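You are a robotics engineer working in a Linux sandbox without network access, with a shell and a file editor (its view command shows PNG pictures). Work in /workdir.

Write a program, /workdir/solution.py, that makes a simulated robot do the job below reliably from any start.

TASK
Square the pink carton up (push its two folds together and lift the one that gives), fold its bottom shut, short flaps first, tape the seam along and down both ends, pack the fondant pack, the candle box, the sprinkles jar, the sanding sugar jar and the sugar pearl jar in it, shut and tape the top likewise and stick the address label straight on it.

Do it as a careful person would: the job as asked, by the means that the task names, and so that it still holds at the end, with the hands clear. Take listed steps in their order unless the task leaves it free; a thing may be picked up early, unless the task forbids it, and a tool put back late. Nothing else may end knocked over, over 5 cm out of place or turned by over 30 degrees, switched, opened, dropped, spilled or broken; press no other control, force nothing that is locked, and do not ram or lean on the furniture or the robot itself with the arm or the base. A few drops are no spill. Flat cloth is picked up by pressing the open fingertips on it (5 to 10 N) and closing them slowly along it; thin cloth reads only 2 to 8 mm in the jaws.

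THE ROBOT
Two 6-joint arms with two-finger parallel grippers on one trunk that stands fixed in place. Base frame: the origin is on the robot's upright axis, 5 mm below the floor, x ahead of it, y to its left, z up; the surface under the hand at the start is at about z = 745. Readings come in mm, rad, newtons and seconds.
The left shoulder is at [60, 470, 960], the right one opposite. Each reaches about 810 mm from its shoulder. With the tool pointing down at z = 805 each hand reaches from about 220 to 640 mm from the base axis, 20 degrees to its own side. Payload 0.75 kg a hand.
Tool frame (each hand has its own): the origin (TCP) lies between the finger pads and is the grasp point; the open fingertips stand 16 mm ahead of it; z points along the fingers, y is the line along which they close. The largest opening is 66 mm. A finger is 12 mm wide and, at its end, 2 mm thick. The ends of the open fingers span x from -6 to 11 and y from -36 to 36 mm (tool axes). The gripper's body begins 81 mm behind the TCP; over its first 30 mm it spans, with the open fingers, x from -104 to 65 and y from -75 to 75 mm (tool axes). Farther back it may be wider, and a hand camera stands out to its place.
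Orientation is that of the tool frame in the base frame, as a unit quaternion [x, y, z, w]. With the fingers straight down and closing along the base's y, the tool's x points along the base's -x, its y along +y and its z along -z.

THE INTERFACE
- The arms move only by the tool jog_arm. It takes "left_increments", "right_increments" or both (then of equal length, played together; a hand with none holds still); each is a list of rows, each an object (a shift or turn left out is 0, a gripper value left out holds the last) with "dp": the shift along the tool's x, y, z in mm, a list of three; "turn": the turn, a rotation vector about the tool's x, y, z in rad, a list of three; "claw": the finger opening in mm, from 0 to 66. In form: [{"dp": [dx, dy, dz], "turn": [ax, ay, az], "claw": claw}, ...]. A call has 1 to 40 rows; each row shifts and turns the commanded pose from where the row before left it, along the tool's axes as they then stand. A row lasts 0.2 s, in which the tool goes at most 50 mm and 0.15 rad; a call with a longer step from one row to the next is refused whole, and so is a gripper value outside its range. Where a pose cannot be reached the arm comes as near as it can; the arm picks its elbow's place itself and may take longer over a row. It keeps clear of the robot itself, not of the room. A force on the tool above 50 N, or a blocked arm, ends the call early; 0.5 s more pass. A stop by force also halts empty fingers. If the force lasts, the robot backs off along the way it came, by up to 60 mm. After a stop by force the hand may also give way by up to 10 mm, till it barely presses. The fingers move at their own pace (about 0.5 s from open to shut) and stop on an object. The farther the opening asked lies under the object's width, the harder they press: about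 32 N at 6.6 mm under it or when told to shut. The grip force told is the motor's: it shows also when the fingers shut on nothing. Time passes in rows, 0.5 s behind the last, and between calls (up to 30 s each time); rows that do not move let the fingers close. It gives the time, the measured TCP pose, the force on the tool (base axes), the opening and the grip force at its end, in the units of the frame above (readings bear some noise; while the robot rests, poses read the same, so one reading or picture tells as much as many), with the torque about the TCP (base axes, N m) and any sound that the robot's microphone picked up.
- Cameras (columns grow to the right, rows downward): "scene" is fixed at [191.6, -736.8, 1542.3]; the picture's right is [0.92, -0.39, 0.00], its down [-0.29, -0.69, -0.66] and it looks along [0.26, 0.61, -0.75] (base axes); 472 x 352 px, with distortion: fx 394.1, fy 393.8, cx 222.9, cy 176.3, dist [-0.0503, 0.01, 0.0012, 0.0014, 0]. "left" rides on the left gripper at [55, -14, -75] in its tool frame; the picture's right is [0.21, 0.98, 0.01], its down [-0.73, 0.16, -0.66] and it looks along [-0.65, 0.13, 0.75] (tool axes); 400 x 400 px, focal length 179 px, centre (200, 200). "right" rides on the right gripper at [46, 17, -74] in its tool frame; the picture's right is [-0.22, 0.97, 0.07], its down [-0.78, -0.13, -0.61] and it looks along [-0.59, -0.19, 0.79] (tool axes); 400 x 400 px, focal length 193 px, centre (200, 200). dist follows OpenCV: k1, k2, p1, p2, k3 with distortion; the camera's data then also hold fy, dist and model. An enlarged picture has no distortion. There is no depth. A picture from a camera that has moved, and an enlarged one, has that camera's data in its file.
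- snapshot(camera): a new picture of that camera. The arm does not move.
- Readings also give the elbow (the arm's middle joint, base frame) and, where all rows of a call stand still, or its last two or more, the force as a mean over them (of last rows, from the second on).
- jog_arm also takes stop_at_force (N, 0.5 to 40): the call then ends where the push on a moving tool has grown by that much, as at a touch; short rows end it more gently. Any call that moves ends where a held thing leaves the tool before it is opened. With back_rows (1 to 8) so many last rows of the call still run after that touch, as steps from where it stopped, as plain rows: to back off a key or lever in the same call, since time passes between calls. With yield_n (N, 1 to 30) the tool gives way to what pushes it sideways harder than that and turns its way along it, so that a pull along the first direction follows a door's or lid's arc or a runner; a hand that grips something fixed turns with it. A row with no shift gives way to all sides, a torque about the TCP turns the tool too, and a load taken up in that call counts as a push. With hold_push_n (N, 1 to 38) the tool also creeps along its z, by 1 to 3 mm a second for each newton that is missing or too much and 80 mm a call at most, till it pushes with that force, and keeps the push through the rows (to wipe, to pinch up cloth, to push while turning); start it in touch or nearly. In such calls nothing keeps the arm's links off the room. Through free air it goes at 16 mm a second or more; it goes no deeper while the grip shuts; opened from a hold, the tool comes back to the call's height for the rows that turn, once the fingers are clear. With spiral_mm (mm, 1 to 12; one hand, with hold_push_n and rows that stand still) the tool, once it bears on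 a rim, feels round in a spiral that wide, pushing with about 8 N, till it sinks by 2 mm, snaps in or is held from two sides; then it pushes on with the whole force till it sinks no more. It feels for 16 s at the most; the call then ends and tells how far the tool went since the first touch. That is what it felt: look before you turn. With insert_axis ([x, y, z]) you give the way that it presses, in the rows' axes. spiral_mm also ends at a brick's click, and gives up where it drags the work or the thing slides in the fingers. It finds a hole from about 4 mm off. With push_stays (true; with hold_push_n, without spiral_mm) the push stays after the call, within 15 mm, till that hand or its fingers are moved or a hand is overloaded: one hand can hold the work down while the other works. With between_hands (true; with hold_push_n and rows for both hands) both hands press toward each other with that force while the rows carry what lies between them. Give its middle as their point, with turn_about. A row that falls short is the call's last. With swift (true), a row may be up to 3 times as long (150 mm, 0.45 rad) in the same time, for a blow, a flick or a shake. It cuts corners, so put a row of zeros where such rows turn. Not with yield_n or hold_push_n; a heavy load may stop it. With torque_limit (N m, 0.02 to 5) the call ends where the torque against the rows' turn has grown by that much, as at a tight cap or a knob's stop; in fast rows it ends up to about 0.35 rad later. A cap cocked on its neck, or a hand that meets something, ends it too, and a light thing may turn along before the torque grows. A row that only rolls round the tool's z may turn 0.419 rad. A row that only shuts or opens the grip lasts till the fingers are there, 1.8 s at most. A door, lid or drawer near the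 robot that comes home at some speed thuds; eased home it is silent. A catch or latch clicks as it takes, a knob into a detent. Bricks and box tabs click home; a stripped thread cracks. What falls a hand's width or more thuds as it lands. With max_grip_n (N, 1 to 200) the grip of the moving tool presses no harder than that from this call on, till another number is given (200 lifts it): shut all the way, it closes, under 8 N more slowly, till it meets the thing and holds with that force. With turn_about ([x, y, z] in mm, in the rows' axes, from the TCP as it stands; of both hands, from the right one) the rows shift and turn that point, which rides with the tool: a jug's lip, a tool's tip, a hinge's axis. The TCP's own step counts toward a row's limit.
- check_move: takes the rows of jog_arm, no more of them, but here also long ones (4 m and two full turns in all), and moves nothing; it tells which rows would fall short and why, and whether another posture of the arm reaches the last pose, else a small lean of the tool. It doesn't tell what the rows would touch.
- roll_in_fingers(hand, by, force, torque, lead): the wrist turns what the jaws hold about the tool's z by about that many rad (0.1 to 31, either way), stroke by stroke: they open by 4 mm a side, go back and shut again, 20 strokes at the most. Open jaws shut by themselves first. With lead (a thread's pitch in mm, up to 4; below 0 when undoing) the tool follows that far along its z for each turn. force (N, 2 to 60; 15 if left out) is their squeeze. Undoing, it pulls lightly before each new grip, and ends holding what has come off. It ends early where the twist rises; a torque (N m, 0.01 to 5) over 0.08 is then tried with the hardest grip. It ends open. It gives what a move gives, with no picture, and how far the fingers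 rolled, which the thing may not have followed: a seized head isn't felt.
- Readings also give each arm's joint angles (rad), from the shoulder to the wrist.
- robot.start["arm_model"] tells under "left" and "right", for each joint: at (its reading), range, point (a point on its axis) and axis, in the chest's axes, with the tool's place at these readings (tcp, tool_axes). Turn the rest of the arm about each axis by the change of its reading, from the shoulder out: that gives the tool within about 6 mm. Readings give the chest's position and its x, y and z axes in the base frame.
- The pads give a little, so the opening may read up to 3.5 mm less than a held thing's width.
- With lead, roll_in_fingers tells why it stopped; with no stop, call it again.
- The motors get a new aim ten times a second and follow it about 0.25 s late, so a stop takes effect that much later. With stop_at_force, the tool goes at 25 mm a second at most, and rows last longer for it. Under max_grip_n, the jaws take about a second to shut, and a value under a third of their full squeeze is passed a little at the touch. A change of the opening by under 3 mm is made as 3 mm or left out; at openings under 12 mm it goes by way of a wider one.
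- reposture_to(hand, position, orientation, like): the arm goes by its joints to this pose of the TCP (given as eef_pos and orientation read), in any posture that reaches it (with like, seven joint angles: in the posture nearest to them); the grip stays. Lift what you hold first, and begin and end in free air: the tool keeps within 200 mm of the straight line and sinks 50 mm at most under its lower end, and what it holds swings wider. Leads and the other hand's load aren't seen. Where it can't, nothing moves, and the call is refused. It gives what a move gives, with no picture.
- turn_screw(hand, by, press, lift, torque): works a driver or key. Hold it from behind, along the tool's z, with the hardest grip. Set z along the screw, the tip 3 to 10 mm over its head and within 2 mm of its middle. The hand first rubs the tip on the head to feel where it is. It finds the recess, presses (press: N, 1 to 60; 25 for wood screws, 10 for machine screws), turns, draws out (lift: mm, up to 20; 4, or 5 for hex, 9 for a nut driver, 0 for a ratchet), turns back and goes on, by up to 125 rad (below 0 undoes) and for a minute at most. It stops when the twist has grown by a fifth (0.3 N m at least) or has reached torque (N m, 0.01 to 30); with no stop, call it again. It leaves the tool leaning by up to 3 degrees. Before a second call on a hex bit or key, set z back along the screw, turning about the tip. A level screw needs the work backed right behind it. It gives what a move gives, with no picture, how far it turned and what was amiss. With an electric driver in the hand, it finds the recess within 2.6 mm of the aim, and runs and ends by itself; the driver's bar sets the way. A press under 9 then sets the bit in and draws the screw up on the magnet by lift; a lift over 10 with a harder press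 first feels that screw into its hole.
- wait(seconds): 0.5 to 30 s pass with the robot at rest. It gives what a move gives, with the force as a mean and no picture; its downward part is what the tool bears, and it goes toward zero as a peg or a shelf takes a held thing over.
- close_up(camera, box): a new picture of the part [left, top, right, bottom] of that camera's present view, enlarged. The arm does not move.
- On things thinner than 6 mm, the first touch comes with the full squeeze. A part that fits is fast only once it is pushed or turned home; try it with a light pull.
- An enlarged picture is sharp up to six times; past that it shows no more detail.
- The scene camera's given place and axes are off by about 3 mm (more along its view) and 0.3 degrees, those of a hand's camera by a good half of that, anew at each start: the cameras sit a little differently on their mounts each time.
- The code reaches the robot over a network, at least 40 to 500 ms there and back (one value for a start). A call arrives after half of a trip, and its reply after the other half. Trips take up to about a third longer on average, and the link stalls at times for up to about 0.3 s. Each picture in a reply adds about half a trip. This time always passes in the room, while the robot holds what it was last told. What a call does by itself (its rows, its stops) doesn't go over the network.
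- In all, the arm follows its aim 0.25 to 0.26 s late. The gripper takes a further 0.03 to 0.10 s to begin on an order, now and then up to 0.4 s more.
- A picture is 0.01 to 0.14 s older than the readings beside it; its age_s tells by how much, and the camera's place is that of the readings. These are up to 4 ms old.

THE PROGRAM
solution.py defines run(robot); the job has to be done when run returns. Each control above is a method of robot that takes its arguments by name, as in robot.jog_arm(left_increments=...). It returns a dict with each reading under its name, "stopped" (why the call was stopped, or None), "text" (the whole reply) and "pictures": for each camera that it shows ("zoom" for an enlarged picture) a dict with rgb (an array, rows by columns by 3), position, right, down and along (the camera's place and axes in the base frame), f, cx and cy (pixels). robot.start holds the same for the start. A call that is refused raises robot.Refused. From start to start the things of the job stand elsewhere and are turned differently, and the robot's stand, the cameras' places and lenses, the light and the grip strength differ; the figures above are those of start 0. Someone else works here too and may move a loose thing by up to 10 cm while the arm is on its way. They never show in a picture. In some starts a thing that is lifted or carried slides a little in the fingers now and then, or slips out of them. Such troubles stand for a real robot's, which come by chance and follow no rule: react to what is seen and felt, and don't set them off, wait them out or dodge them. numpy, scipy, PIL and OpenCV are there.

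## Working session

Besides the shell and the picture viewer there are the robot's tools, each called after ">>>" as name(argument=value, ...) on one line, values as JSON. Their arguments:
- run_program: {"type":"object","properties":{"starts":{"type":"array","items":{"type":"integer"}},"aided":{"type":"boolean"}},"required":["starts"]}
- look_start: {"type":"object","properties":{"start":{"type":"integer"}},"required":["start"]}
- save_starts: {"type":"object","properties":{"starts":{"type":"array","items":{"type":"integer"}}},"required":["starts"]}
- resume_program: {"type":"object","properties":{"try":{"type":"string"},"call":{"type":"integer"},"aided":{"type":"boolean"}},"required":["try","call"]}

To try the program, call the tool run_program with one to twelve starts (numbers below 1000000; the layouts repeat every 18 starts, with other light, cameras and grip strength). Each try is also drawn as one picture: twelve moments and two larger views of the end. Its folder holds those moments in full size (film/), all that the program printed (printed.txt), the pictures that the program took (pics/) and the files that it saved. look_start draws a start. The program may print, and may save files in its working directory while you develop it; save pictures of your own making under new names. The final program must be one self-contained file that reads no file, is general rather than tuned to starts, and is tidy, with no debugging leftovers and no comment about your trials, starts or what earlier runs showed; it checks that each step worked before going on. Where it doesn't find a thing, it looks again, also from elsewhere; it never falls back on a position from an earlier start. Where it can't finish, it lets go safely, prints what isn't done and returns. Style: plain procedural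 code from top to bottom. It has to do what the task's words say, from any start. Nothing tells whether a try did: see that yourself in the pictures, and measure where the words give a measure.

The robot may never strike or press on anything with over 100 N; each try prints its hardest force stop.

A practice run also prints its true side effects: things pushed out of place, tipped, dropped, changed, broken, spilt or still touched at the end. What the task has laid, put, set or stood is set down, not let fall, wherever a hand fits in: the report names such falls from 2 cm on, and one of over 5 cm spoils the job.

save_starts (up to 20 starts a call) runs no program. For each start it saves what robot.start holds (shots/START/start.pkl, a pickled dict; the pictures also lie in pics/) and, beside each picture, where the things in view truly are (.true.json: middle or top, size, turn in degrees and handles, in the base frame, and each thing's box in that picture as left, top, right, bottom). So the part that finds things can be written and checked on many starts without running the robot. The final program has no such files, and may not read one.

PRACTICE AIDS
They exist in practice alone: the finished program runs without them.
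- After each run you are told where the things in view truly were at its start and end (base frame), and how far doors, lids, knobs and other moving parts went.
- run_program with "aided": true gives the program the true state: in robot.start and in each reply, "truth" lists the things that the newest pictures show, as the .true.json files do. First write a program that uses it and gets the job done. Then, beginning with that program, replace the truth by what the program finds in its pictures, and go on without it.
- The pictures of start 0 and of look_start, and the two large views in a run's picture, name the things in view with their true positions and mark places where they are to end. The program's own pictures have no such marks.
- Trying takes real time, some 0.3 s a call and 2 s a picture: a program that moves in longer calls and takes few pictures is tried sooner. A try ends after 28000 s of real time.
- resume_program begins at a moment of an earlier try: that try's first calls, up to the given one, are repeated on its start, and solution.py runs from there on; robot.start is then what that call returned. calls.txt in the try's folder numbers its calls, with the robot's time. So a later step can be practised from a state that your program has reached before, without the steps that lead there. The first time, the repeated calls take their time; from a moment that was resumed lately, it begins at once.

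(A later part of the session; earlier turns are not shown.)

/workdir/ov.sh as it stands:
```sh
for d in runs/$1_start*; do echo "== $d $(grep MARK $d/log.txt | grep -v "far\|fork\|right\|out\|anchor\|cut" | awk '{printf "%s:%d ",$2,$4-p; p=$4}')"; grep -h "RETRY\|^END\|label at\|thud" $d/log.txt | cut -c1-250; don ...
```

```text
truly, at the start (base frame, mm): pink carton middle [387.0, -174.0, 737.0], turned -60.0 degrees; fondant pack middle [299.0, 43.0, 752.0], turned 70.0 degrees; pink carton inside top [348.0, -196.0, 814.0], turned -60.0 degrees; candle box middle [336.0, 198.0, 748.0], turned -94.0 degrees; sprinkles jar middle [394.0, 181.0, 772.0], turned 176.0 degrees; sanding sugar jar middle [403.0, 18.0, 772.0], turned 20.0 degrees; sugar pearl jar middle [532.0, -29.0, 772.0], turned 3.0 degrees; address label middle [538.0, 110.0, 811.0], turned -71.0 degrees; pink carton left bottom flap middle [296.0, -186.0, 744.0], turned to 0.0 degrees (shut 90.0, open 0.0); pink carton left wall middle [369.0, -143.0, 744.0], turned to 2.0 degrees (shut 90.0, open 0.0); pink carton front bottom flap middle [310.0, -218.0, 737.0], turned to 0.0 degrees (shut 90.0, open 0.0); pink carton left top flap middle [443.0, -101.0, 744.0], turned to 0.0 degrees (shut 90.0, open 0.0); pink carton front top flap middle [464.0, -129.0, 737.0], turned to 0.0 degrees (shut 90.0, open 0.0); pink carton back bottom flap middle [385.0, -348.0, 747.0], turned to 0.0 degrees (shut 90.0, open 0.0); pink carton back wall middle [462.0, -304.0, 747.0], turned to 178.0 degrees (shut 90.0, open 0.0); label feeder middle [562.0, 119.0, 773.0], turned -71.0 degrees
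truly, at the end (base frame, mm): pink carton middle [284.0, -211.0, 862.0], turned -14.0 degrees; fondant pack middle [445.0, 270.0, 752.0], turned 148.0 degrees; pink carton inside top [303.0, -137.0, 907.0], turned -14.0 degrees; candle box middle [336.0, 198.0, 748.0], turned -94.0 degrees; sprinkles jar middle [394.0, 181.0, 772.0], turned 176.0 degrees; sanding sugar jar middle [249.0, 194.0, 772.0], turned 49.0 degrees; sugar pearl jar middle [532.0, -29.0, 772.0], turned 3.0 degrees; address label middle [538.0, 110.0, 811.0], turned -71.0 degrees; pink carton front bottom flap middle [293.0, -174.0, 913.0], turned to 90.3 degrees (shut 90.0, open 0.0); pink carton back wall middle [317.0, -61.0, 862.0], turned to 88.1 degrees (shut 90.0, open 0.0); pink carton back bottom flap middle [307.0, -98.0, 913.0], turned to 90.3 degrees (shut 90.0, open 0.0); pink carton right bottom flap middle [371.0, -155.0, 909.0], turned to 90.2 degrees (shut 90.0, open 0.0); pink carton left bottom flap middle [229.0, -117.0, 909.0], turned to 90.0 degrees (shut 90.0, open 0.0); pink carton front top flap middle [284.0, -211.0, 773.0], turned to -0.4 degrees (shut 90.0, open 0.0); pink carton right wall middle [409.0, -163.0, 862.0], turned to 91.9 degrees (shut 90.0, open 0.0); pink carton back top flap middle [316.0, -62.0, 773.0], turned to 1.3 degrees (shut 90.0, open 0.0)
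truly, parts that move: pink carton left bottom flap turns from 90 (shut) to 0 (open) degrees: 0 at the start, -0.2 to 105.2 on the way, 90 at the end; pink carton left wall turns from 90 (shut) to 0 (open) degrees: 2 at the start, 2 to 135 on the way, 91.9 at the end; pink carton front bottom flap turns from 90 (shut) to 0 (open) degrees: 0 at the start, -1.5 to 90.3 on the way, 90.3 at the end; pink carton left top flap turns from 90 (shut) to 0 (open) degrees: 0 at the start, 0 to 0 on the way, -0 at the end; pink carton front top flap turns from 90 (shut) to 0 (open) degrees: 0 at the start, -0.7 to 1.3 on the way, -0.4 at the end; pink carton back bottom flap turns from 90 (shut) to 0 (open) degrees: 0 at the start, -0.4 to 90.4 on the way, 90.3 at the end; pink carton back wall turns from 90 (shut) to 0 (open) degrees: 178 at the start, 45 to 178 on the way, 88.1 at the end; pink carton right bottom flap turns from 90 (shut) to 0 (open) degrees: -0 at the start, -0 to 156.9 on the way, 90.2 at the end

start 76: the program ran to its end; ended at 1463 s after 747 calls; force stops 0; side effects: none; picture: runs/148_start76/film.png
truly, at the start (base frame, mm): pink carton middle [414.0, -182.0, 746.0], turned -79.0 degrees; fondant pack middle [299.0, 8.0, 760.0], turned -133.0 degrees; pink carton inside top [370.0, -191.0, 822.0], turned -79.0 degrees; candle box middle [408.0, 293.0, 756.0], turned 60.0 degrees; sprinkles jar middle [382.0, 165.0, 778.0], turned 32.0 degrees; sanding sugar jar middle [376.0, 80.0, 778.0], turned 94.0 degrees; sugar pearl jar middle [280.0, 188.0, 778.0], turned -14.0 degrees; address label middle [525.0, 90.0, 819.0], turned -105.0 degrees; pink carton left bottom flap middle [324.0, -164.0, 752.0], turned to 0.0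 degrees (shut 90.0, open 0.0); pink carton left wall middle [407.0, -148.0, 752.0], turned to 2.0 degrees (shut 90.0, open 0.0); pink carton front bottom flap middle [327.0, -199.0, 746.0], turned to 0.0 degrees (shut 90.0, open 0.0); pink carton back bottom flap middle [356.0, -346.0, 755.0], turned to 0.0 degrees (shut 90.0, open 0.0); pink carton left top flap middle [490.0, -131.0, 752.0], turned to 0.0 degrees (shut 90.0, open 0.0); pink carton back wall middle [443.0, -329.0, 755.0], turned to 178.0 degrees (shut 90.0, open 0.0); pink carton front top flap middle [501.0, -165.0, 746.0], turned to 0.0 degrees (shut 90.0, open 0.0); label feeder middle [551.0, 83.0, 781.0], turned -105.0 degrees
truly, at the end (base frame, mm): pink carton middle [392.0, -218.0, 796.0], turned 169.0 degrees; address label middle [415.0, -141.0, 849.0], turned -100.0 degrees; pink carton back top flap middle [419.0, -106.0, 847.0], turned to 90.3 degrees (shut 90.0, open 0.0); pink carton front top flap middle [399.0, -180.0, 847.0], turned to 90.2 degrees (shut 90.0, open 0.0); pink carton right top flap middle [336.0, -131.0, 843.0], turned to 90.0 degrees (shut 90.0, open 0.0); pink carton back wall middle [426.0, -68.0, 796.0], turned to 87.7 degrees (shut 90.0, open 0.0); label feeder middle [551.0, 83.0, 781.0], turned -105.0 degrees; pink carton right wall middle [299.0, -122.0, 796.0], turned to 92.3 degrees (shut 90.0, open 0.0); pink carton left top flap middle [482.0, -155.0, 843.0], turned to 90.0 degrees (shut 90.0, open 0.0); pink carton right bottom flap middle [336.0, -131.0, 749.0], turned to 89.7 degrees (shut 90.0, open 0.0); blue tape gun middle [495.0, -516.0, 773.0], turned 32.0 degrees; pink carton left wall middle [519.0, -164.0, 796.0], turned to 92.3 degrees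 (shut 90.0, open 0.0)
truly, parts that move: pink carton left bottom flap turns from 90 (shut) to 0 (open) degrees: 0 at the start, -0.7 to 104.2 on the way, 89.7 at the end; pink carton left wall turns from 90 (shut) to 0 (open) degrees: 2 at the start, 2 to 135 on the way, 92.3 at the end; pink carton front bottom flap turns from 90 (shut) to 0 (open) degrees: 0 at the start, -1.2 to 90.3 on the way, 90 at the end; pink carton back bottom flap turns from 90 (shut) to 0 (open) degrees: 0 at the start, -3.6 to 90.3 on the way, 90 at the end; pink carton left top flap turns from 90 (shut) to 0 (open) degrees: 0 at the start, -96.6 to 107.6 on the way, 90 at the end; pink carton back wall turns from 90 (shut) to 0 (open) degrees: 178 at the start, 45 to 178 on the way, 87.7 at the end; pink carton front top flap turns from 90 (shut) to 0 (open) degrees: 0 at the start, -100.5 to 90.3 on the way, 90.2 at the end; pink carton back top flap turns from 90 (shut) to 0 (open) degrees: 0 at the start, -113.9 to 90.3 on the way, 90.3 at the end

start 77: the program ran to its end; ended at 1410 s after 785 calls; force stops 0; side effects: none; picture: runs/148_start77/film.png
truly, at the start (base frame, mm): fondant pack middle [351.0, 80.0, 756.0], turned 67.0 degrees; pink carton inside top [488.0, -233.0, 820.0], turned -129.0 degrees; candle box middle [327.0, -70.0, 753.0], turned -95.0 degrees; sprinkles jar middle [473.0, -67.0, 778.0], turned -144.0 degrees; sanding sugar jar middle [361.0, 177.0, 778.0], turned -167.0 degrees; sugar pearl jar middle [435.0, 39.0, 778.0], turned 125.0 degrees; address label middle [580.0, -49.0, 817.0], turned -101.0 degrees; pink carton back wall middle [428.0, -378.0, 752.0], turned to 178.0 degrees (shut 90.0, open 0.0);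 pink carton back bottom flap middle [359.0, -322.0, 752.0], turned to 0.0 degrees (shut 90.0, open 0.0); pink carton right wall middle [406.0, -405.0, 746.0], turned to 2.0 degrees (shut 90.0, open 0.0); pink carton front bottom flap middle [454.0, -205.0, 743.0], turned to 0.0 degrees (shut 90.0, open 0.0); pink carton right bottom flap middle [340.0, -352.0, 746.0], turned to -0.0 degrees (shut 90.0, open 0.0); pink carton left wall middle [545.0, -234.0, 750.0], turned to 2.0 degrees (shut 90.0, open 0.0); pink carton back top flap middle [498.0, -434.0, 752.0], turned to 0.0 degrees (shut 90.0, open 0.0); pink carton left bottom flap middle [479.0, -180.0, 750.0], turned to 0.0 degrees (shut 90.0, open 0.0); pink carton front top flap middle [592.0, -317.0, 743.0], turned to 0.0 degrees (shut 90.0, open 0.0)
truly, at the end (base frame, mm): pink carton middle [392.0, -238.0, 794.0], turned 164.0 degrees; address label middle [425.0, -162.0, 846.0], turned -106.0 degrees; pink carton front top flap middle [402.0, -201.0, 844.0], turned to 90.2 degrees (shut 90.0, open 0.0); pink carton right top flap middle [345.0, -147.0, 841.0], turned to 89.9 degrees (shut 90.0, open 0.0); pink carton back top flap middle [429.0, -129.0, 844.0], turned to 90.3 degrees (shut 90.0, open 0.0); pink carton back wall middle [440.0, -92.0, 794.0], turned to 87.6 degrees (shut 90.0, open 0.0); pink carton right wall middle [308.0, -135.0, 794.0], turned to 92.4 degrees (shut 90.0, open 0.0); pink carton left top flap middle [487.0, -183.0, 841.0], turned to 89.9 degrees (shut 90.0, open 0.0); pink carton left wall middle [524.0, -195.0, 794.0], turned to 92.4 degrees (shut 90.0, open 0.0); label feeder middle [606.0, -54.0, 779.0], turned -101.0 degrees; blue tape gun middle [473.0, -620.0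, 771.0], turned -19.0 degrees
truly, parts that move: pink carton back wall turns from 90 (shut) to 0 (open) degrees: 178 at the start, 45 to 178 on the way, 87.6 at the end; pink carton back bottom flap turns from 90 (shut) to 0 (open) degrees: 0 at the start, -1.4 to 90.3 on the way, 90 at the end; pink carton right wall turns from 90 (shut) to 0 (open) degrees: 2 at the start, 2 to 135 on the way, 92.4 at the end; pink carton front bottom flap turns from 90 (shut) to 0 (open) degrees: 0 at the start, -1.2 to 90.3 on the way, 90 at the end; pink carton right bottom flap turns from 90 (shut) to 0 (open) degrees: -0 at the start, -0.1 to 157.4 on the way, 89.7 at the end; pink carton left wall turns from 90 (shut) to 0 (open) degrees: 2 at the start, 2 to 135 on the way, 92.4 at the end; pink carton back top flap turns from 90 (shut) to 0 (open) degrees: 0 at the start, -109.4 to 90.3 on the way, 90.3 at the end; pink carton left bottom flap turns from 90 (shut) to 0 (open) degrees: 0 at the start, -0.9 to 105.7 on the way, 89.7 at the end

start 79: the program ran to its end; ended at 1176 s after 742 calls; force stops 1, the hardest at 50 N; side effects: none; picture: runs/148_start79/film.png
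truly, at the start (base frame, mm): pink carton middle [411.0, -173.0, 744.0], turned -92.0 degrees; fondant pack middle [413.0, 122.0, 758.0], turned -153.0 degrees; pink carton inside top [367.0, -172.0, 820.0], turned -92.0 degrees; candle box middle [309.0, 222.0, 754.0], turned 11.0 degrees; sprinkles jar middle [503.0, 12.0, 779.0], turned -62.0 degrees; sanding sugar jar middle [394.0, 273.0, 779.0], turned 174.0 degrees; sugar pearl jar middle [382.0, 28.0, 779.0], turned -52.0 degrees; address label middle [533.0, 121.0, 817.0], turned -92.0 degrees; pink carton left bottom flap middle [327.0, -135.0, 750.0], turned to 0.0 degrees (shut 90.0, open 0.0); pink carton front bottom flap middle [322.0, -170.0, 744.0], turned to 0.0 degrees (shut 90.0, open 0.0); pink carton left wall middle [412.0, -138.0, 750.0], turned to 2.0 degrees (shut 90.0, open 0.0); pink carton back bottom flap middle [317.0, -320.0, 753.0], turned to 0.0 degrees (shut 90.0, open 0.0); pink carton left top flap middle [497.0, -141.0, 750.0], turned to 0.0 degrees (shut 90.0, open 0.0); pink carton back wall middle [406.0, -323.0, 753.0], turned to 178.0 degrees (shut 90.0, open 0.0); pink carton front top flap middle [500.0, -177.0, 744.0], turned to 0.0 degrees (shut 90.0, open 0.0); label feeder middle [559.0, 120.0, 779.0], turned -92.0 degrees
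truly, at the end (base frame, mm): pink carton middle [394.0, -244.0, 794.0], turned 164.0 degrees; address label middle [428.0, -160.0, 847.0], turned -105.0 degrees; pink carton front top flap middle [405.0, -208.0, 845.0], turned to 90.2 degrees (shut 90.0, open 0.0); pink carton right top flap middle [347.0, -152.0, 841.0], turned to 90.0 degrees (shut 90.0, open 0.0); pink carton back top flap middle [432.0, -136.0, 845.0], turned to 90.3 degrees (shut 90.0, open 0.0); label feeder middle [559.0, 120.0, 779.0], turned -92.0 degrees; pink carton back wall middle [443.0, -99.0, 794.0], turned to 87.7 degrees (shut 90.0, open 0.0); pink carton right wall middle [311.0, -140.0, 794.0], turned to 92.3 degrees (shut 90.0, open 0.0); pink carton left top flap middle [490.0, -191.0, 841.0], turned to 90.0 degrees (shut 90.0, open 0.0); blue tape gun middle [419.0, -569.0, 771.0], turned -9.0 degrees; pink carton left wall middle [526.0, -203.0, 794.0], turned to 92.3 degrees (shut 90.0, open 0.0)
truly, parts that move: pink carton left bottom flap turns from 90 (shut) to 0 (open) degrees: 0 at the start, -1.6 to 104.7 on the way, 89.7 at the end; pink carton front bottom flap turns from 90 (shut) to 0 (open) degrees: 0 at the start, -1.4 to 90.3 on the way, 90 at the end; pink carton left wall turns from 90 (shut) to 0 (open) degrees: 2 at the start, 2 to 135 on the way, 92.3 at the end; pink carton back bottom flap turns from 90 (shut) to 0 (open) degrees: 0 at the start, -2.3 to 90.3 on the way, 90 at the end; pink carton left top flap turns from 90 (shut) to 0 (open) degrees: 0 at the start, -94.9 to 102.6 on the way, 90 at the end; pink carton back wall turns from 90 (shut) to 0 (open) degrees: 178 at the start, 45 to 178 on the way, 87.7 at the end; pink carton front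 top flap turns from 90 (shut) to 0 (open) degrees: 0 at the start, -98.4 to 90.3 on the way, 90.2 at the end; pink carton back top flap turns from 90 (shut) to 0 (open) degrees: 0 at the start, -112.8 to 90.3 on the way, 90.3 at the end

start 80: the program ran to its end; ended at 1224 s after 784 calls; force stops 0; side effects: none; picture: runs/148_start80/film.png
truly, at the start (base frame, mm): fondant pack middle [339.0, -40.0, 760.0], turned -94.0 degrees; pink carton inside top [484.0, -271.0, 821.0], turned -98.0 degrees; candle box middle [327.0, 94.0, 755.0], turned 73.0 degrees; sprinkles jar middle [426.0, 39.0, 780.0], turned 176.0 degrees; sanding sugar jar middle [406.0, -61.0, 780.0], turned -87.0 degrees; sugar pearl jar middle [475.0, 134.0, 780.0], turned 33.0 degrees; address label middle [574.0, -16.0, 818.0], turned -116.0 degrees; label feeder middle [597.0, -27.0, 780.0], turned -116.0 degrees; pink carton left bottom flap middle [449.0, -231.0, 751.0], turned to 0.0 degrees (shut 90.0, open 0.0); pink carton front bottom flap middle [440.0, -265.0, 745.0], turned to 0.0 degrees (shut 90.0, open 0.0); pink carton left wall middle [533.0, -242.0, 751.0], turned to 2.0 degrees (shut 90.0, open 0.0); pink carton back bottom flap middle [419.0, -413.0, 754.0], turned to 0.0 degrees (shut 90.0, open 0.0); pink carton right bottom flap middle [418.0, -449.0, 747.0], turned to -0.0 degrees (shut 90.0, open 0.0)
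truly, at the end (base frame, mm): pink carton middle [399.0, -240.0, 795.0], turned 163.0 degrees; address label middle [435.0, -153.0, 848.0], turned -107.0 degrees; pink carton front top flap middle [410.0, -203.0, 846.0], turned to 90.2 degrees (shut 90.0, open 0.0); pink carton right top flap middle [350.0, -145.0, 842.0], turned to 90.0 degrees (shut 90.0, open 0.0); pink carton back top flap middle [431.0, -129.0, 846.0], turned to 90.3 degrees (shut 90.0, open 0.0); pink carton back wall middle [442.0, -92.0, 795.0], turned to 90.5 degrees (shut 90.0, open 0.0); pink carton right wall middle [314.0, -134.0, 795.0], turned to 89.5 degrees (shut 90.0, open 0.0); pink carton left top flap middle [491.0, -187.0, 842.0], turned to 90.0 degrees (shut 90.0, open 0.0); label feeder middle [597.0, -27.0, 780.0], turned -116.0 degrees; pink carton left wall middle [528.0, -198.0, 795.0], turned to 89.5 degrees (shut 90.0, open 0.0)
truly, parts that move: pink carton left bottom flap turns from 90 (shut) to 0 (open) degrees: 0 at the start, 0 to 107.7 on the way, 89.7 at the end; pink carton front bottom flap turns from 90 (shut) to 0 (open) degrees: 0 at the start, -1.4 to 90.3 on the way, 90 at the end; pink carton left wall turns from 90 (shut) to 0 (open) degrees: 2 at the start, 2 to 135 on the way, 89.5 at the end; pink carton back bottom flap turns from 90 (shut) to 0 (open) degrees: 0 at the start, -1.1 to 90.3 on the way, 90 at the end; pink carton right bottom flap turns from 90 (shut) to 0 (open) degrees: -0 at the start, -0 to 155.9 on the way, 89.7 at the end; pink carton back wall turns from 90 (shut) to 0 (open) degrees: 178 at the start, 45 to 178 on the way, 90.5 at the end; pink carton right wall turns from 90 (shut) to 0 (open) degrees: 2 at the start,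 2 to 135 on the way, 89.5 at the end; pink carton left top flap turns from 90 (shut) to 0 (open) degrees: 0 at the start, -92.6 to 103.8 on the way, 90 at the end

start 82: the program ran to its end; ended at 1193 s after 748 calls; force stops 0; side effects: none; picture: runs/148_start82/film.png
truly, at the start (base frame, mm): pink carton middle [330.0, -201.0, 743.0], turned -78.0 degrees; fondant pack middle [323.0, 197.0, 757.0], turned 49.0 degrees; pink carton inside top [287.0, -211.0, 819.0], turned -78.0 degrees; candle box middle [306.0, 61.0, 753.0], turned -154.0 degrees; sprinkles jar middle [407.0, -33.0, 778.0], turned 4.0 degrees; sanding sugar jar middle [307.0, -49.0, 778.0], turned -102.0 degrees; sugar pearl jar middle [388.0, 42.0, 778.0], turned 39.0 degrees; address label middle [443.0, 152.0, 816.0], turned -95.0 degrees; pink carton back wall middle [362.0, -348.0, 752.0], turned to 178.0 degrees (shut 90.0, open 0.0); pink carton back top flap middle [449.0, -329.0, 752.0], turned to 0.0 degrees (shut 90.0, open 0.0); pink carton front top flap middle [417.0, -182.0, 743.0], turned to 0.0 degrees (shut 90.0, open 0.0); pink carton left wall middle [323.0, -167.0, 749.0], turned to 2.0 degrees (shut 90.0, open 0.0); pink carton left top flap middle [406.0, -149.0, 749.0], turned to 0.0 degrees (shut 90.0, open 0.0); pink carton back bottom flap middle [275.0, -367.0, 752.0], turned to 0.0 degrees (shut 90.0, open 0.0); pink carton front bottom flap middle [243.0, -220.0, 743.0], turned to 0.0 degrees (shut 90.0, open 0.0); pink carton left bottom flap middle [240.0, -185.0, 749.0], turned to 0.0 degrees (shut 90.0, open 0.0)
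truly, at the end (base frame, mm): pink carton middle [343.0, -238.0, 793.0], turned 174.0 degrees; address label middle [360.0, -133.0, 846.0], turned -95.0 degrees; pink carton front top flap middle [347.0, -200.0, 844.0], turned to 89.9 degrees (shut 90.0, open 0.0); label feeder middle [469.0, 150.0, 778.0], turned -95.0 degrees; pink carton right top flap middle [281.0, -156.0, 840.0], turned to 89.9 degrees (shut 90.0, open 0.0); pink carton back top flap middle [361.0, -124.0, 844.0], turned to 90.2 degrees (shut 90.0, open 0.0); pink carton back wall middle [365.0, -86.0, 793.0], turned to 87.7 degrees (shut 90.0, open 0.0); pink carton left top flap middle [427.0, -168.0, 840.0], turned to 89.9 degrees (shut 90.0, open 0.0); pink carton right wall middle [243.0, -150.0, 793.0], turned to 92.3 degrees (shut 90.0, open 0.0); blue tape gun middle [391.0, -631.0, 770.0], turned 56.0 degrees; pink carton left wall middle [465.0, -174.0, 793.0], turned to 92.3 degrees (shut 90.0, open 0.0)
truly, parts that move: pink carton back wall turns from 90 (shut) to 0 (open) degrees: 178 at the start, 45 to 178 on the way, 87.7 at the end; pink carton back top flap turns from 90 (shut) to 0 (open) degrees: 0 at the start, -109.7 to 90.3 on the way, 90.2 at the end; pink carton front top flap turns from 90 (shut) to 0 (open) degrees: 0 at the start, -102.2 to 90.3 on the way, 89.9 at the end; pink carton left wall turns from 90 (shut) to 0 (open) degrees: 2 at the start, 2 to 135 on the way, 92.3 at the end; pink carton left top flap turns from 90 (shut) to 0 (open) degrees: 0 at the start, -91.5 to 103.5 on the way, 89.9 at the end; pink carton back bottom flap turns from 90 (shut) to 0 (open) degrees: 0 at the start, -1.9 to 90.3 on the way, 90 at the end; pink carton front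 bottom flap turns from 90 (shut) to 0 (open) degrees: 0 at the start, -1.5 to 90.3 on the way, 90 at the end; pink carton left bottom flap turns from 90 (shut) to 0 (open) degrees: 0 at the start, -0.4 to 104.9 on the way, 89.7 at the end

start 85: the program ran to its end; ended at 1611 s after 787 calls; force stops 0; side effects: none; picture: runs/148_start85/film.png
truly, at the start (base frame, mm): fondant pack middle [323.0, 158.0, 751.0], turned 14.0 degrees; pink carton inside top [478.0, -229.0, 813.0], turned -85.0 degrees; candle box middle [331.0, -73.0, 748.0], turned 103.0 degrees; sprinkles jar middle [430.0, -16.0, 772.0], turned -144.0 degrees; sanding sugar jar middle [472.0, 183.0, 772.0], turned 99.0 degrees; sugar pearl jar middle [385.0, 69.0, 772.0], turned -135.0 degrees; address label middle [540.0, 48.0, 810.0], turned -82.0 degrees; label feeder middle [566.0, 52.0, 772.0], turned -82.0 degrees; pink carton left bottom flap middle [435.0, -197.0, 743.0], turned to 0.0 degrees (shut 90.0, open 0.0); pink carton front bottom flap middle [434.0, -232.0, 737.0], turned to 0.0 degrees (shut 90.0, open 0.0); pink carton left wall middle [520.0, -190.0, 743.0], turned to 2.0 degrees (shut 90.0, open 0.0); pink carton back bottom flap middle [446.0, -382.0, 746.0], turned to 0.0 degrees (shut 90.0, open 0.0); pink carton right bottom flap middle [453.0, -417.0, 739.0], turned to -0.0 degrees (shut 90.0, open 0.0); pink carton left top flap middle [604.0, -183.0, 743.0], turned to 0.0 degrees (shut 90.0, open 0.0); pink carton back wall middle [535.0, -375.0, 746.0], turned to 178.0 degrees (shut 90.0, open 0.0)
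truly, at the end (base frame, mm): pink carton middle [407.0, -240.0, 787.0], turned 165.0 degrees; address label middle [436.0, -164.0, 840.0], turned -106.0 degrees; pink carton front top flap middle [416.0, -203.0, 838.0], turned to 90.2 degrees (shut 90.0, open 0.0); pink carton right top flap middle [357.0, -149.0, 834.0], turned to 89.9 degrees (shut 90.0, open 0.0); pink carton back top flap middle [442.0, -130.0, 838.0], turned to 90.3 degrees (shut 90.0, open 0.0); pink carton back wall middle [452.0, -93.0, 787.0], turned to 87.7 degrees (shut 90.0, open 0.0); pink carton right wall middle [321.0, -138.0, 787.0], turned to 92.3 degrees (shut 90.0, open 0.0); label feeder middle [566.0, 52.0, 772.0], turned -82.0 degrees; pink carton left top flap middle [501.0, -184.0, 834.0], turned to 89.9 degrees (shut 90.0, open 0.0); pink carton left wall middle [537.0, -195.0, 787.0], turned to 92.3 degrees (shut 90.0, open 0.0)
truly, parts that move: pink carton left bottom flap turns from 90 (shut) to 0 (open) degrees: 0 at the start, -0.3 to 107.5 on the way, 89.7 at the end; pink carton front bottom flap turns from 90 (shut) to 0 (open) degrees: 0 at the start, -1.2 to 90.3 on the way, 90 at the end; pink carton left wall turns from 90 (shut) to 0 (open) degrees: 2 at the start, 2 to 135 on the way, 92.3 at the end; pink carton back bottom flap turns from 90 (shut) to 0 (open) degrees: 0 at the start, -0.9 to 90.4 on the way, 90 at the end; pink carton right bottom flap turns from 90 (shut) to 0 (open) degrees: -0 at the start, -0 to 155.7 on the way, 89.7 at the end; pink carton left top flap turns from 90 (shut) to 0 (open) degrees: 0 at the start, -92.5 to 103 on the way, 89.9 at the end; pink carton back wall turns from 90 (shut) to 0 (open) degrees: 178 at the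 start, 45 to 178 on the way, 87.7 at the end; pink carton front top flap turns from 90 (shut) to 0 (open) degrees: 0 at the start, -101.4 to 90.3 on the way, 90.2 at the end

start 86: the program ran to its end; ended at 1166 s after 675 calls; force stops 0; side effects: none; picture: runs/148_start86/film.png
truly, at the start (base frame, mm): pink carton middle [473.0, -90.0, 732.0], turned -79.0 degrees; fondant pack middle [280.0, 221.0, 746.0], turned -92.0 degrees; pink carton inside top [429.0, -98.0, 809.0], turned -79.0 degrees; candle box middle [330.0, 49.0, 742.0], turned -164.0 degrees; sprinkles jar middle [558.0, 77.0, 764.0], turned 86.0 degrees; sanding sugar jar middle [363.0, 173.0, 764.0], turned -157.0 degrees; sugar pearl jar middle [389.0, 277.0, 764.0], turned -97.0 degrees; address label middle [533.0, 176.0, 806.0], turned -84.0 degrees; label feeder middle [558.0, 179.0, 768.0], turned -84.0 degrees; pink carton left bottom flap middle [383.0, -71.0, 739.0], turned to 0.0 degrees (shut 90.0, open 0.0); pink carton front bottom flap middle [385.0, -106.0, 732.0], turned to 0.0 degrees (shut 90.0, open 0.0); pink carton left wall middle [466.0, -56.0, 739.0], turned to 2.0 degrees (shut 90.0, open 0.0); pink carton back bottom flap middle [413.0, -254.0, 742.0], turned to 0.0 degrees (shut 90.0, open 0.0); pink carton left top flap middle [550.0, -40.0, 739.0], turned to 0.0 degrees (shut 90.0, open 0.0); pink carton back wall middle [500.0, -237.0, 742.0], turned to 178.0 degrees (shut 90.0, open 0.0); pink carton front top flap middle [560.0, -74.0, 732.0], turned to 0.0 degrees (shut 90.0, open 0.0)
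truly, at the end (base frame, mm): pink carton middle [388.0, -245.0, 783.0], turned 163.0 degrees; address label middle [424.0, -159.0, 836.0], turned -106.0 degrees; pink carton front top flap middle [399.0, -208.0, 834.0], turned to 90.2 degrees (shut 90.0, open 0.0); pink carton right top flap middle [341.0, -152.0, 830.0], turned to 90.0 degrees (shut 90.0, open 0.0); pink carton back top flap middle [426.0, -136.0, 834.0], turned to 90.3 degrees (shut 90.0, open 0.0); pink carton back wall middle [436.0, -99.0, 783.0], turned to 88.3 degrees (shut 90.0, open 0.0); label feeder middle [558.0, 179.0, 768.0], turned -84.0 degrees; pink carton right wall middle [305.0, -140.0, 783.0], turned to 91.7 degrees (shut 90.0, open 0.0); pink carton left top flap middle [483.0, -192.0, 830.0], turned to 90.0 degrees (shut 90.0, open 0.0); pink carton left wall middle [520.0, -204.0, 783.0], turned to 91.7 degrees (shut 90.0, open 0.0); blue tape gun middle [523.0, -524.0, 760.0], turned 9.0 degrees
truly, parts that move: pink carton left bottom flap turns from 90 (shut) to 0 (open) degrees: 0 at the start, -0.2 to 105.3 on the way, 89.7 at the end; pink carton front bottom flap turns from 90 (shut) to 0 (open) degrees: 0 at the start, -1.4 to 90.3 on the way, 90 at the end; pink carton left wall turns from 90 (shut) to 0 (open) degrees: 2 at the start, 2 to 135 on the way, 91.7 at the end; pink carton back bottom flap turns from 90 (shut) to 0 (open) degrees: 0 at the start, -2.9 to 90.3 on the way, 90 at the end; pink carton left top flap turns from 90 (shut) to 0 (open) degrees: 0 at the start, -90.8 to 108.2 on the way, 90 at the end; pink carton back wall turns from 90 (shut) to 0 (open) degrees: 178 at the start, 45 to 178 on the way, 88.3 at the end; pink carton front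 top flap turns from 90 (shut) to 0 (open) degrees: 0 at the start, -98.8 to 90.3 on the way, 90.2 at the end; pink carton back top flap turns from 90 (shut) to 0 (open) degrees: 0 at the start, -109.7 to 90.3 on the way, 90.3 at the end

start 87: the program ran to its end; ended at 1457 s after 834 calls; force stops 0; side effects: none; picture: runs/148_start87/film.png
truly, at the start (base frame, mm): fondant pack middle [389.0, 227.0, 749.0], turned 123.0 degrees; pink carton inside top [442.0, -212.0, 811.0], turned -107.0 degrees; candle box middle [366.0, 110.0, 744.0], turned 145.0 degrees; sprinkles jar middle [599.0, 181.0, 768.0], turned -33.0 degrees; sanding sugar jar middle [572.0, -87.0, 768.0], turned 169.0 degrees; sugar pearl jar middle [514.0, -97.0, 768.0], turned -19.0 degrees; address label middle [595.0, 52.0, 807.0], turned -94.0 degrees; pink carton left bottom flap middle [413.0, -166.0, 741.0], turned to 0.0 degrees (shut 90.0, open 0.0); pink carton front bottom flap middle [400.0, -199.0, 734.0], turned to 0.0 degrees (shut 90.0, open 0.0); pink carton left wall middle [495.0, -191.0, 741.0], turned to 2.0 degrees (shut 90.0, open 0.0); pink carton back bottom flap middle [356.0, -342.0, 743.0], turned to 0.0 degrees (shut 90.0, open 0.0); pink carton back wall middle [441.0, -368.0, 743.0], turned to 178.0 degrees (shut 90.0, open 0.0); pink carton left top flap middle [576.0, -216.0, 741.0], turned to 0.0 degrees (shut 90.0, open 0.0); pink carton front top flap middle [570.0, -250.0, 734.0], turned to 0.0 degrees (shut 90.0, open 0.0); pink carton back top flap middle [526.0, -394.0, 743.0], turned to 0.0 degrees (shut 90.0, open 0.0); label feeder middle [621.0, 50.0, 770.0], turned -94.0 degrees
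truly, at the end (base frame, mm): pink carton middle [402.0, -234.0, 785.0], turned 165.0 degrees; address label middle [433.0, -152.0, 837.0], turned -105.0 degrees; pink carton front top flap middle [412.0, -197.0, 835.0], turned to 90.2 degrees (shut 90.0, open 0.0); pink carton right top flap middle [353.0, -142.0, 831.0], turned to 90.0 degrees (shut 90.0, open 0.0); pink carton back top flap middle [436.0, -123.0, 835.0], turned to 90.3 degrees (shut 90.0, open 0.0); pink carton back wall middle [446.0, -87.0, 785.0], turned to 88.6 degrees (shut 90.0, open 0.0); pink carton right wall middle [316.0, -131.0, 785.0], turned to 91.4 degrees (shut 90.0, open 0.0); pink carton left top flap middle [495.0, -178.0, 831.0], turned to 90.0 degrees (shut 90.0, open 0.0); label feeder middle [621.0, 50.0, 770.0], turned -94.0 degrees; pink carton left wall middle [532.0, -189.0, 785.0], turned to 91.4 degrees (shut 90.0, open 0.0); blue tape gun middle [477.0, -614.0, 761.0], turned 20.0 degrees
truly, parts that move: pink carton left bottom flap turns from 90 (shut) to 0 (open) degrees: 0 at the start, 0 to 105.2 on the way, 89.7 at the end; pink carton front bottom flap turns from 90 (shut) to 0 (open) degrees: 0 at the start, -1.5 to 90.3 on the way, 90 at the end; pink carton left wall turns from 90 (shut) to 0 (open) degrees: 2 at the start, 2 to 135 on the way, 91.4 at the end; pink carton back bottom flap turns from 90 (shut) to 0 (open) degrees: 0 at the start, -1.5 to 90.3 on the way, 90 at the end; pink carton back wall turns from 90 (shut) to 0 (open) degrees: 178 at the start, 45 to 178 on the way, 88.6 at the end; pink carton left top flap turns from 90 (shut) to 0 (open) degrees: 0 at the start, -92.1 to 105.6 on the way, 90 at the end; pink carton front top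 flap turns from 90 (shut) to 0 (open) degrees: 0 at the start, -101.9 to 90.3 on the way, 90.2 at the end; pink carton back top flap turns from 90 (shut) to 0 (open) degrees: 0 at the start, -111.4 to 90.3 on the way, 90.3 at the end
```

```bash
cd /workdir; sh ov.sh 148
```

```text
== runs/148_start72 survey:39 square:80 stood:13 bshut:52 pre:31 btape:51 flip:18 splay:44 fondant:50 candle:55 red:40 blue:39 white:40 pack:1 tshut:52 pre:33 ttape:53 label:30 
label at [ 9. 12.] [112.  74.] 0.8184555172920227
END ok
== runs/148_start73 survey:39 square:80 stood:13 bshut:52 pre:30 pre:106 pre:110 pre:116 btape:76 flip:17 splay:44 fondant:371 candle:41 red:40 blue:39 white:107 pack:1 tshut:110 pre:30 ttape:58 label:33 
  [70] heard: thud, thud
RETRY pack Stopped('a hand was stopped in row 4 (left hand): the force on the tool passed its limit at 63 N (the readings are from after the stop); the commanded pose is now the measured one') pack_one hand_over shift pick move
RETRY pack Stopped('a hand was stopped in row 4 (left hand): the force on the tool passed its limit at 51 N (the readings are from after the stop); the commanded pose is now the measured one') pack_one hand_over shift pick move
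RETRY shut_end Stopped('a hand was stopped in row 5 (right hand): the force on the tool passed its limit at 69 N (the readings are from after the stop); the commanded pose is now the measured one') fold_right_flap move
RETRY shut_end Stopped('a hand was stopped in row 14 (right hand): the force on the tool passed its limit at 61 N (the readings are from after the stop); the commanded pose is now the measured one') fold_far_flap erect set_carton move
label at [ 6. 12.] [ 75. 113.] 0.0
END ok
== runs/148_start74 survey:39 square:68 stood:13 bshut:44 pre:30 btape:64 flip:18 splay:59 fondant:49 candle:43 red:39 blue:39 white:40 pack:1 tshut:45 pre:30 ttape:56 label:31 
label at [10.  3.] [114.  75.] 0.5906572937965393
END ok
== runs/148_start75 survey:39 square:69 stood:13 bshut:46 pre:32 pre:94 pre:114 pre:98 
RETRY the right arm does not reach [  59. -105. 1083.]
RETRY tape_end Failed('the tape does not run along the seam and down both ends') 
END btape Failed('the tape does not run along the seam and down both ends') [('tape_end', 2072)]
== runs/148_start76 survey:40 square:82 stood:13 bshut:37 pre:30 btape:74 flip:18 splay:66 fondant:50 candle:41 red:40 blue:40 white:40 pack:1 tshut:47 pre:30 ttape:66 label:32 
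label at [5. 3.] [113.  75.] 1.2188752889633179
END ok
== runs/148_start77 survey:39 square:99 stood:14 bshut:54 pre:30 btape:73 flip:17 splay:59 fondant:50 candle:41 red:40 blue:39 white:40 pack:1 tshut:45 pre:34 ttape:80 label:30 
label at [9. 5.] [112.  75.] 0.0
END ok
== runs/148_start79 survey:39 square:67 stood:14 bshut:52 pre:31 btape:71 flip:17 splay:52 fondant:49 candle:54 red:39 blue:40 white:39 pack:1 tshut:45 pre:30 ttape:72 label:30 
label at [ 6. 14.] [113.  75.] 0.7538482546806335
END ok
== runs/148_start80 survey:39 square:107 stood:13 bshut:44 pre:30 btape:79 flip:17 splay:52 fondant:63 candle:43 red:39 blue:39 white:40 pack:1 tshut:45 pre:31 ttape:72 label:30 
label at [12. 17.] [ 74. 113.] 0.0
END ok
== runs/148_start82 survey:39 square:102 stood:13 bshut:44 pre:30 btape:66 flip:18 splay:51 fondant:62 candle:43 red:40 blue:40 white:39 pack:1 tshut:45 pre:30 ttape:55 label:30 
label at [ 2. 29.] [113.  74.] 0.9877604246139526
END ok
== runs/148_start85 survey:39 square:74 stood:13 bshut:46 pre:32 btape:81 flip:19 splay:60 fondant:76 candle:41 red:39 blue:40 white:40 pack:1 tshut:46 pre:34 ttape:76 label:30 
label at [7. 5.] [ 75. 113.] -1.432098388671875
END ok
== runs/148_start86 survey:39 square:54 stood:13 bshut:51 pre:30 btape:50 flip:17 splay:51 fondant:48 candle:41 red:40 blue:40 white:41 pack:1 tshut:46 pre:31 ttape:51 label:31 
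label at [ 7. 16.] [113.  74.] 0.9877604246139526
END ok
== runs/148_start87 survey:39 square:120 stood:13 bshut:44 pre:43 btape:68 flip:17 splay:51 fondant:49 candle:41 red:40 blue:102 white:40 pack:1 tshut:45 pre:30 ttape:61 label:30 
  [76] heard: thud | stopped in row 7 (right hand): the held thing left the tool; the commanded pose is now the measured one
label at [ 8. 10.] [112.  75.] 0.0
END ok
```

```bash
cd /workdir && awk '/MARK pre/{n++} n>=1&&n<=2' runs/148_start75/log.txt | grep -v "TRUE\|restate\|crease\|swing\|seen" | sed 's/  */ /g' | cut -c1-150 | head -90
```

```text
MARK pre call 199 t 359.7 04:17:48
 [200] heard: rip
Mz -0.70 moved [-0. -0.] roller [128.3 -9.4 -46.6] in hand [3. 1. 5.] [ 0.3 -22.1 -0.8] lean -7.0 skew -0.8 cant 3.3
Mz -1.09 moved [-1. -0.] roller [126.7 -8.7 -37.7] in hand [2. 5. 5.] [ 1. -22. -1.7] lean -6.9 skew 0.3 cant 2.9
 [204] heard: rip
Mz -1.05 moved [-1. -0.] roller [127.8 -9.7 -26.1] in hand [2. 6. 5.] [ 0.9 -22. -2.2] lean -6.3 skew 0.7 cant 3.5
 [206] heard: rip
Mz -0.88 moved [-1. -1.] roller [126.9 -8.4 -11.6] in hand [2. 5. 6.] [ 0.2 -21.9 -2.1] lean -6.8 skew 0.0 cant 3.5
Mz 0.01 moved [-1. -1.] roller [138.9 -8.2 28.6] in hand [1. 6. 6.] [ -0.2 -21.7 -2.3] lean -2.8 skew -0.8 cant 3.0
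[213] held gun [6.8 7.4 2.4] err [ 2.8 -4.3 8.3] 23
 [214] heard: rip
Mz 0.61 moved [-1. -0.] roller [ 99.6 -10.6 16.9] in hand [3. 1. 5.] [ 0.2 -22.2 -0.8] lean 1.5 skew -1.8 cant 3.1
[216] held gun [7. 7.8 2.2] err [ 1.6 -1.4 10.1] 23
 [217] heard: rip, rip
Mz 0.27 moved [-1. -0.] roller [ 44.7 -16.2 17.3] in hand [ 5. 0. -0.] [ 4.5 -22.7 0.3] lean 1.6 skew 2.6 cant 4.0
Mz 0.28 moved [-1. 0.] roller [ 44.7 -14.2 17.2] in hand [4. 1. 2.] [ 1.8 -22.8 -0.3] lean 1.6 skew -0.1 cant 4.0
MARK anchor call 222 t 386.5 04:18:28
 [223] heard: rip, rip, rip
Mz 0.45 moved [-1. 0.] roller [-132.2 -18. -19.8] in hand [ 3. -1. 3.] [ 1.1 -22.3 -0.2] lean 57.5 skew -4.9 cant 4.0
Mz 0.62 moved [-1. 0.] roller [-128.2 -15. -18.1] in hand [ 5. -2. -0.] [ 1. -23.2 0.2] lean 56.7 skew -4.3 cant 4.0
Mz 1.07 moved [-1. -0.] roller [-128.6 -17. -23.5] in hand [ 5. -7. -1.] [ 0.3 -23.9 1.3] lean 55.3 skew -5.4 cant 4.1
Mz 1.16 moved [-1. -0.] roller [-128.5 -17. -23.1] in hand [ 7. -10. 1.] [ 0.4 -23.3 2.6] lean 54.7 skew -5.7 cant 4.2
Mz 1.04 moved [-1. -0.] roller [-128.4 -21.2 -33.4] in hand [ 7. -13. -1.] [ 0.3 -23.9 3.1] lean 54.8 skew -6.8 cant 4.1
Mz 1.22 moved [-0. -0.] roller [-129.2 -20.5 -34. ] in hand [ 7. -13. 0.] [ -0.2 -23.7 3.3] lean 54.6 skew -7.1 cant 3.9
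Mz 1.09 moved [ 0. -0.] roller [-128.9 -21.6 -43.1] in hand [ 7. -14. -1.] [ -0.2 -23.9 3.3] lean 54.9 skew -7.2 cant 4.2
Mz 1.04 moved [ 0. -0.] roller [-129.1 -19.3 -50.8] in hand [ 7. -13. 0.] [ 0.2 -23.5 3.2] lean 55.1 skew -6.4 cant 4.2
Mz 1.20 moved [0. 0.] roller [-129.1 -20.6 -50.7] in hand [ 7. -14. 0.] [ -0.8 -23.7 3.5] lean 55.1 skew -7.6 cant 3.2
 [241] heard: snap
Mz -0.00 moved [ 0. -0.] roller [-207.1 -13.8 60.9] in hand [ 6. -15. 2.] [ -2.4 -23.7 3.5] lean -3.7 skew -3.0 cant 5.9
MARK cut call 243 t 417.4 04:19:11
[250] carton [ 406. -155. -4. 92. 84. 88. 84. 85.] err [-0.1 -0.6 -0.8] 92 in 0.69 out 0.00 [ 85 101 83]
[252] wall 1 #################.........
[254] wall -1 #.........................
tape [1.0, 1.0, 1.0, 0.0]
[258] carton [ 405. -155. -3. 92. 90. 88. 83. 86.] err [-0.5 -0.3 -0.1] 92 in 0.75 out 0.00 [83 68 58]
[265] carton [ 405. -156. -4. 93. 85. 90. 89. 91.] err [-0.8 -1.1 -0.6] 92 in 0.76 out 0.00 [18 74 69]
[270] carton [ 407. -152. -3. 92. 86. 89. 90. 71.] err [ 0.5 1.6 -0.2] 92 in 0.69 out 0.00 [ 9 9 59]
[273] hold t=479.1 | l p[ 296 -126 903] e[ 3 3 -3] F[-1 6 14] M[-5 -4 -1] w66.0 | r p[ 415 -148 932] e[0 4 0] F[ 0 -1 21] M[6 0 2] w65.8
[279] carton [ 407. -153. -4. 92. 85. 86. 90. 91.] err [-0.2 -0.5 -0.6] 92 in 0.76 out 0.00 [35 68 66]
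[286] gun t=495.4 | r p[ 471 -647 760] e[-1 -3 0] F[-7 3 6] M[2 2 2] w21.8
[289] held gun [ 3.8 0.9 -0.6] err [ 5.5 -2.3 -3.6] 21
Mz -0.14 moved [0. 1.] roller [144.9 -0.6 -38.3] in hand [-1. 1. 2.] [ -0.9 -20.4 -1.1] lean -6.6 skew -1.7 cant -0.3
MARK pre call 293 t 509.7 04:20:48
Mz -0.55 moved [ 0. -0.] roller [129. -1.7 -45.9] in hand [-1. 3. -0.] [ 1.8 -20.4 -1.1] lean -6.0 skew 0.4 cant -0.2
Mz -0.99 moved [ 0. -1.] roller [127.2 0.1 -45.9] in hand [-2. 5. 1.] [ 1.2 -20.3 -1.6] lean -6.0 skew 0.1 cant -0.2
Mz -1.20 moved [ 0. -1.] roller [125.6 1.6 -46.2] in hand [-4. 12. 2.] [ 2.4 -19.5 -3.5] lean -6.7 skew 1.6 cant -1.3
Mz -1.12 moved [ 0. -1.] roller [127.4 -1. -48. ] in hand [-5. 16. 2.] [ 3.7 -19.5 -4.8] lean -5.9 skew 3.3 cant -0.5
Mz -1.20 moved [ 0. -1.] roller [126.1 2.2 -47.4] in hand [-6. 19. 6.] [ 0.1 -18.6 -5.9] lean -6.5 skew -0.2 cant -0.2
Mz -1.21 moved [ 0. -1.] roller [127.1 1.5 -46.4] in hand [-6. 20. 5.] [ 0.7 -18.7 -6.2] lean -6.5 skew 0.4 cant -0.1
 [306] heard: rip
Mz -1.13 moved [ 0. -1.] roller [127.6 2.6 -32.8] in hand [-7. 21. 7.] [ 0.2 -18.4 -6.7] lean -6.1 skew -0.2 cant -0.3
Mz -1.10 moved [ 0. -1.] roller [126.8 0. -22.3] in hand [-6. 21. 5.] [ 3.5 -18.6 -6. ] lean -6.6 skew 3.2 cant -0.5
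Mz -1.18 moved [ 0. -1.] roller [126.4 2.3 -20.7] in hand [-7. 22. 8.] [ 1.5 -17.9 -6.7] lean -7.2 skew 1.1 cant -0.8
Mz -1.27 moved [ 0. -1.] roller [127. 3.7 -17.5] in hand [-7. 24. 9.] [ 0.2 -17.8 -7.3] lean -7.3 skew 0.2 cant -0.9
 [314] heard: rip
Mz -1.14 moved [ 0. -1.] roller [126.1 3.8 -8. ] in hand [-9. 24. 10.] [ -0.5 -17.5 -7.6] lean -7.8 skew -0.8 cant -0.8
Mz 0.02 moved [ 0. -1.] roller [154.5 6.3 21.2] in hand [-8. 25. 9.] [ 0.4 -17.5 -7.8] lean 2.3 skew -1.6 cant -1.1
[324] held gun [-13.4 6.8 17.1] err [-18.9 -23.3 52.6] 15
Mz 0.21 moved [ 0. -1.] roller [117.2 -57.2 18.2] in hand [-9. 24. 12.] [ 0.8 -16.8 -7.5] lean 8.0 skew -1.0 cant 15.1
[327] held gun [-12.2 5.4 15.5] err [-16. -24.1 43.4] 17
Mz 0.14 moved [-1. -2.] roller [ 56.7 -57.8 20.4] in hand [-5. 18. 4.] [ 1.2 -19.3 -5.6] lean 5.7 skew -0.1 cant 15.9
Mz 0.24 moved [-2. -2.] roller [ 54.9 -55.3 19.5] in hand [-5. 17. 4.] [ 0.7 -19.3 -5.2] lean 5.3 skew 0.6 cant 15.9
MARK anchor call 333 t 549.9 04:21:48
 [334] heard: snap
Mz 0.48 moved [-2. -2.] roller [-144.2 -21.4 -15.8] in hand [-15. -4. 41.] [-2.8 -8.7 -0.1] lean 56.0 skew -5.5 cant 0.2
Mz 0.31 moved [-2. -2.] roller [-128.6 -17.5 -9.2] in hand [-15. -3. 41.] [-2.1 -8.4 -0.2] lean 56.6 skew -4.9 cant 0.1
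Mz 0.95 moved [-2. -3.] roller [-128.8 -17.6 -10.3] in hand [-14. -6. 41.] [-2. -8.6 0.5] lean 55.8 skew -5.3 cant 0.2
Mz 1.18 moved [-2. -3.] roller [-128.8 -15.4 -10.6] in hand [-14. -9. 43.] [-2.1 -8. 1.8] lean 56.1 skew -4.3 cant 0.1
Mz 1.29 moved [-2. -3.] roller [-128.4 -15.4 -9.8] in hand [-14. -10. 42.] [-1.8 -8.3 1.7] lean 56.7 skew -4.9 cant 0.2
Mz 1.06 moved [-2. -3.] roller [-128.8 -17. -21.4] in hand [-14. -13. 44.] [-1.7 -7.5 2.8] lean 56.8 skew -4.2 cant 0.1
Mz 1.36 moved [-1. -3.] roller [-128.4 -17.2 -22.4] in hand [-14. -16. 45.] [-1.8 -7.5 3.6] lean 57.1 skew -4.3 cant 0.4
Mz 1.11 moved [-1. -3.] roller [-128.1 -15. -27.9] in hand [-14. -16. 46.] [-1.2 -7.1 3.5] lean 58.0 skew -3.6 cant 0.3
Mz 1.46 moved [-1. -3.] roller [-128. -15. -28.9] in hand [-14. -17. 47.] [-1.5 -7.1 3.9] lean 58.0 skew -3.7 cant 0.1
Mz 1.19 moved [-1. -3.] roller [-128.6 -13.9 -33.7] in hand [-13. -17. 46.] [-1.5 -7.3 4.1] lean 58.7 skew -3.7 cant 0.2
Mz 1.30 moved [-1. -3.] roller [-128.1 -13.2 -34.3] in hand [-14. -18. 47.] [-1.3 -6.7 4.2] lean 58.8 skew -3.4 cant 0.1
Mz 0.01 moved [-1. -3.] roller [-206.9 -8.7 72.8] in hand [-14. -16. 47.] [-0.5 -6.6 3.8] lean -3.4 skew -0.4 cant 2.0
MARK cut call 359 t 585.1 04:22:36
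[366] carton [ 406. -156. -5. 93. 84. 88. 85. 85.] err [-0.2 -0.2 -0.9] 92 in 0.69 out 0.00 [83 98 81]
[368] wall 1 #################.........
[370] wall -1 #.........................
tape [1.0, 1.0, 1.0, 0.0]
[375] carton [ 406. -155. -5. 92. 90. 88. 83. 86.] err [-0.2 0.9 -0.7] 92 in 0.74 out 0.00 [80 64 49]
[381] carton [ 406. -157. -4. 93. 86. 90. 89. 91.] err [-0.1 -0.9 -0.7] 92 in 0.76 out 0.00 [22 81 65]
[386] carton [ 407. -153. -4. 92. 86. 89. 90. 72.] err [ 0.4 1.6 -0.3] 92 in 0.69 out 0.00 [14 9 61]
[389] hold t=646.6 | l p[ 294 -126 903] e[ 2 3 -3] F[-4 12 15] M[-5 -6 -1] w66.0 | r p[ 415 -154 932] e[-1 0 0] F[ 0 0 20] M[6 0 1] w65.3
[395] carton [ 407. -155. -5. 92. 85. 86. 90. 90.] err [-0.5 -0.4 -1.1] 92 in 0.77 out 0.00 [37 68 67]
[401] gun t=662.7 | r p[ 475 -644 763] e[-1 -1 2] F[-4 1 8] M[0 4 1] w21.8
[404] held gun [ 4.4 4.2 -1. ] err [ 4.3 -0.2 -3.6] 23
Mz -0.13 moved [ 0. -0.] roller [147.1 -0.1 -35.8] in hand [1. 1. 5.] [ 1. -20.3 -0.7] lean -6.1 skew -0.5 cant -0.9
```

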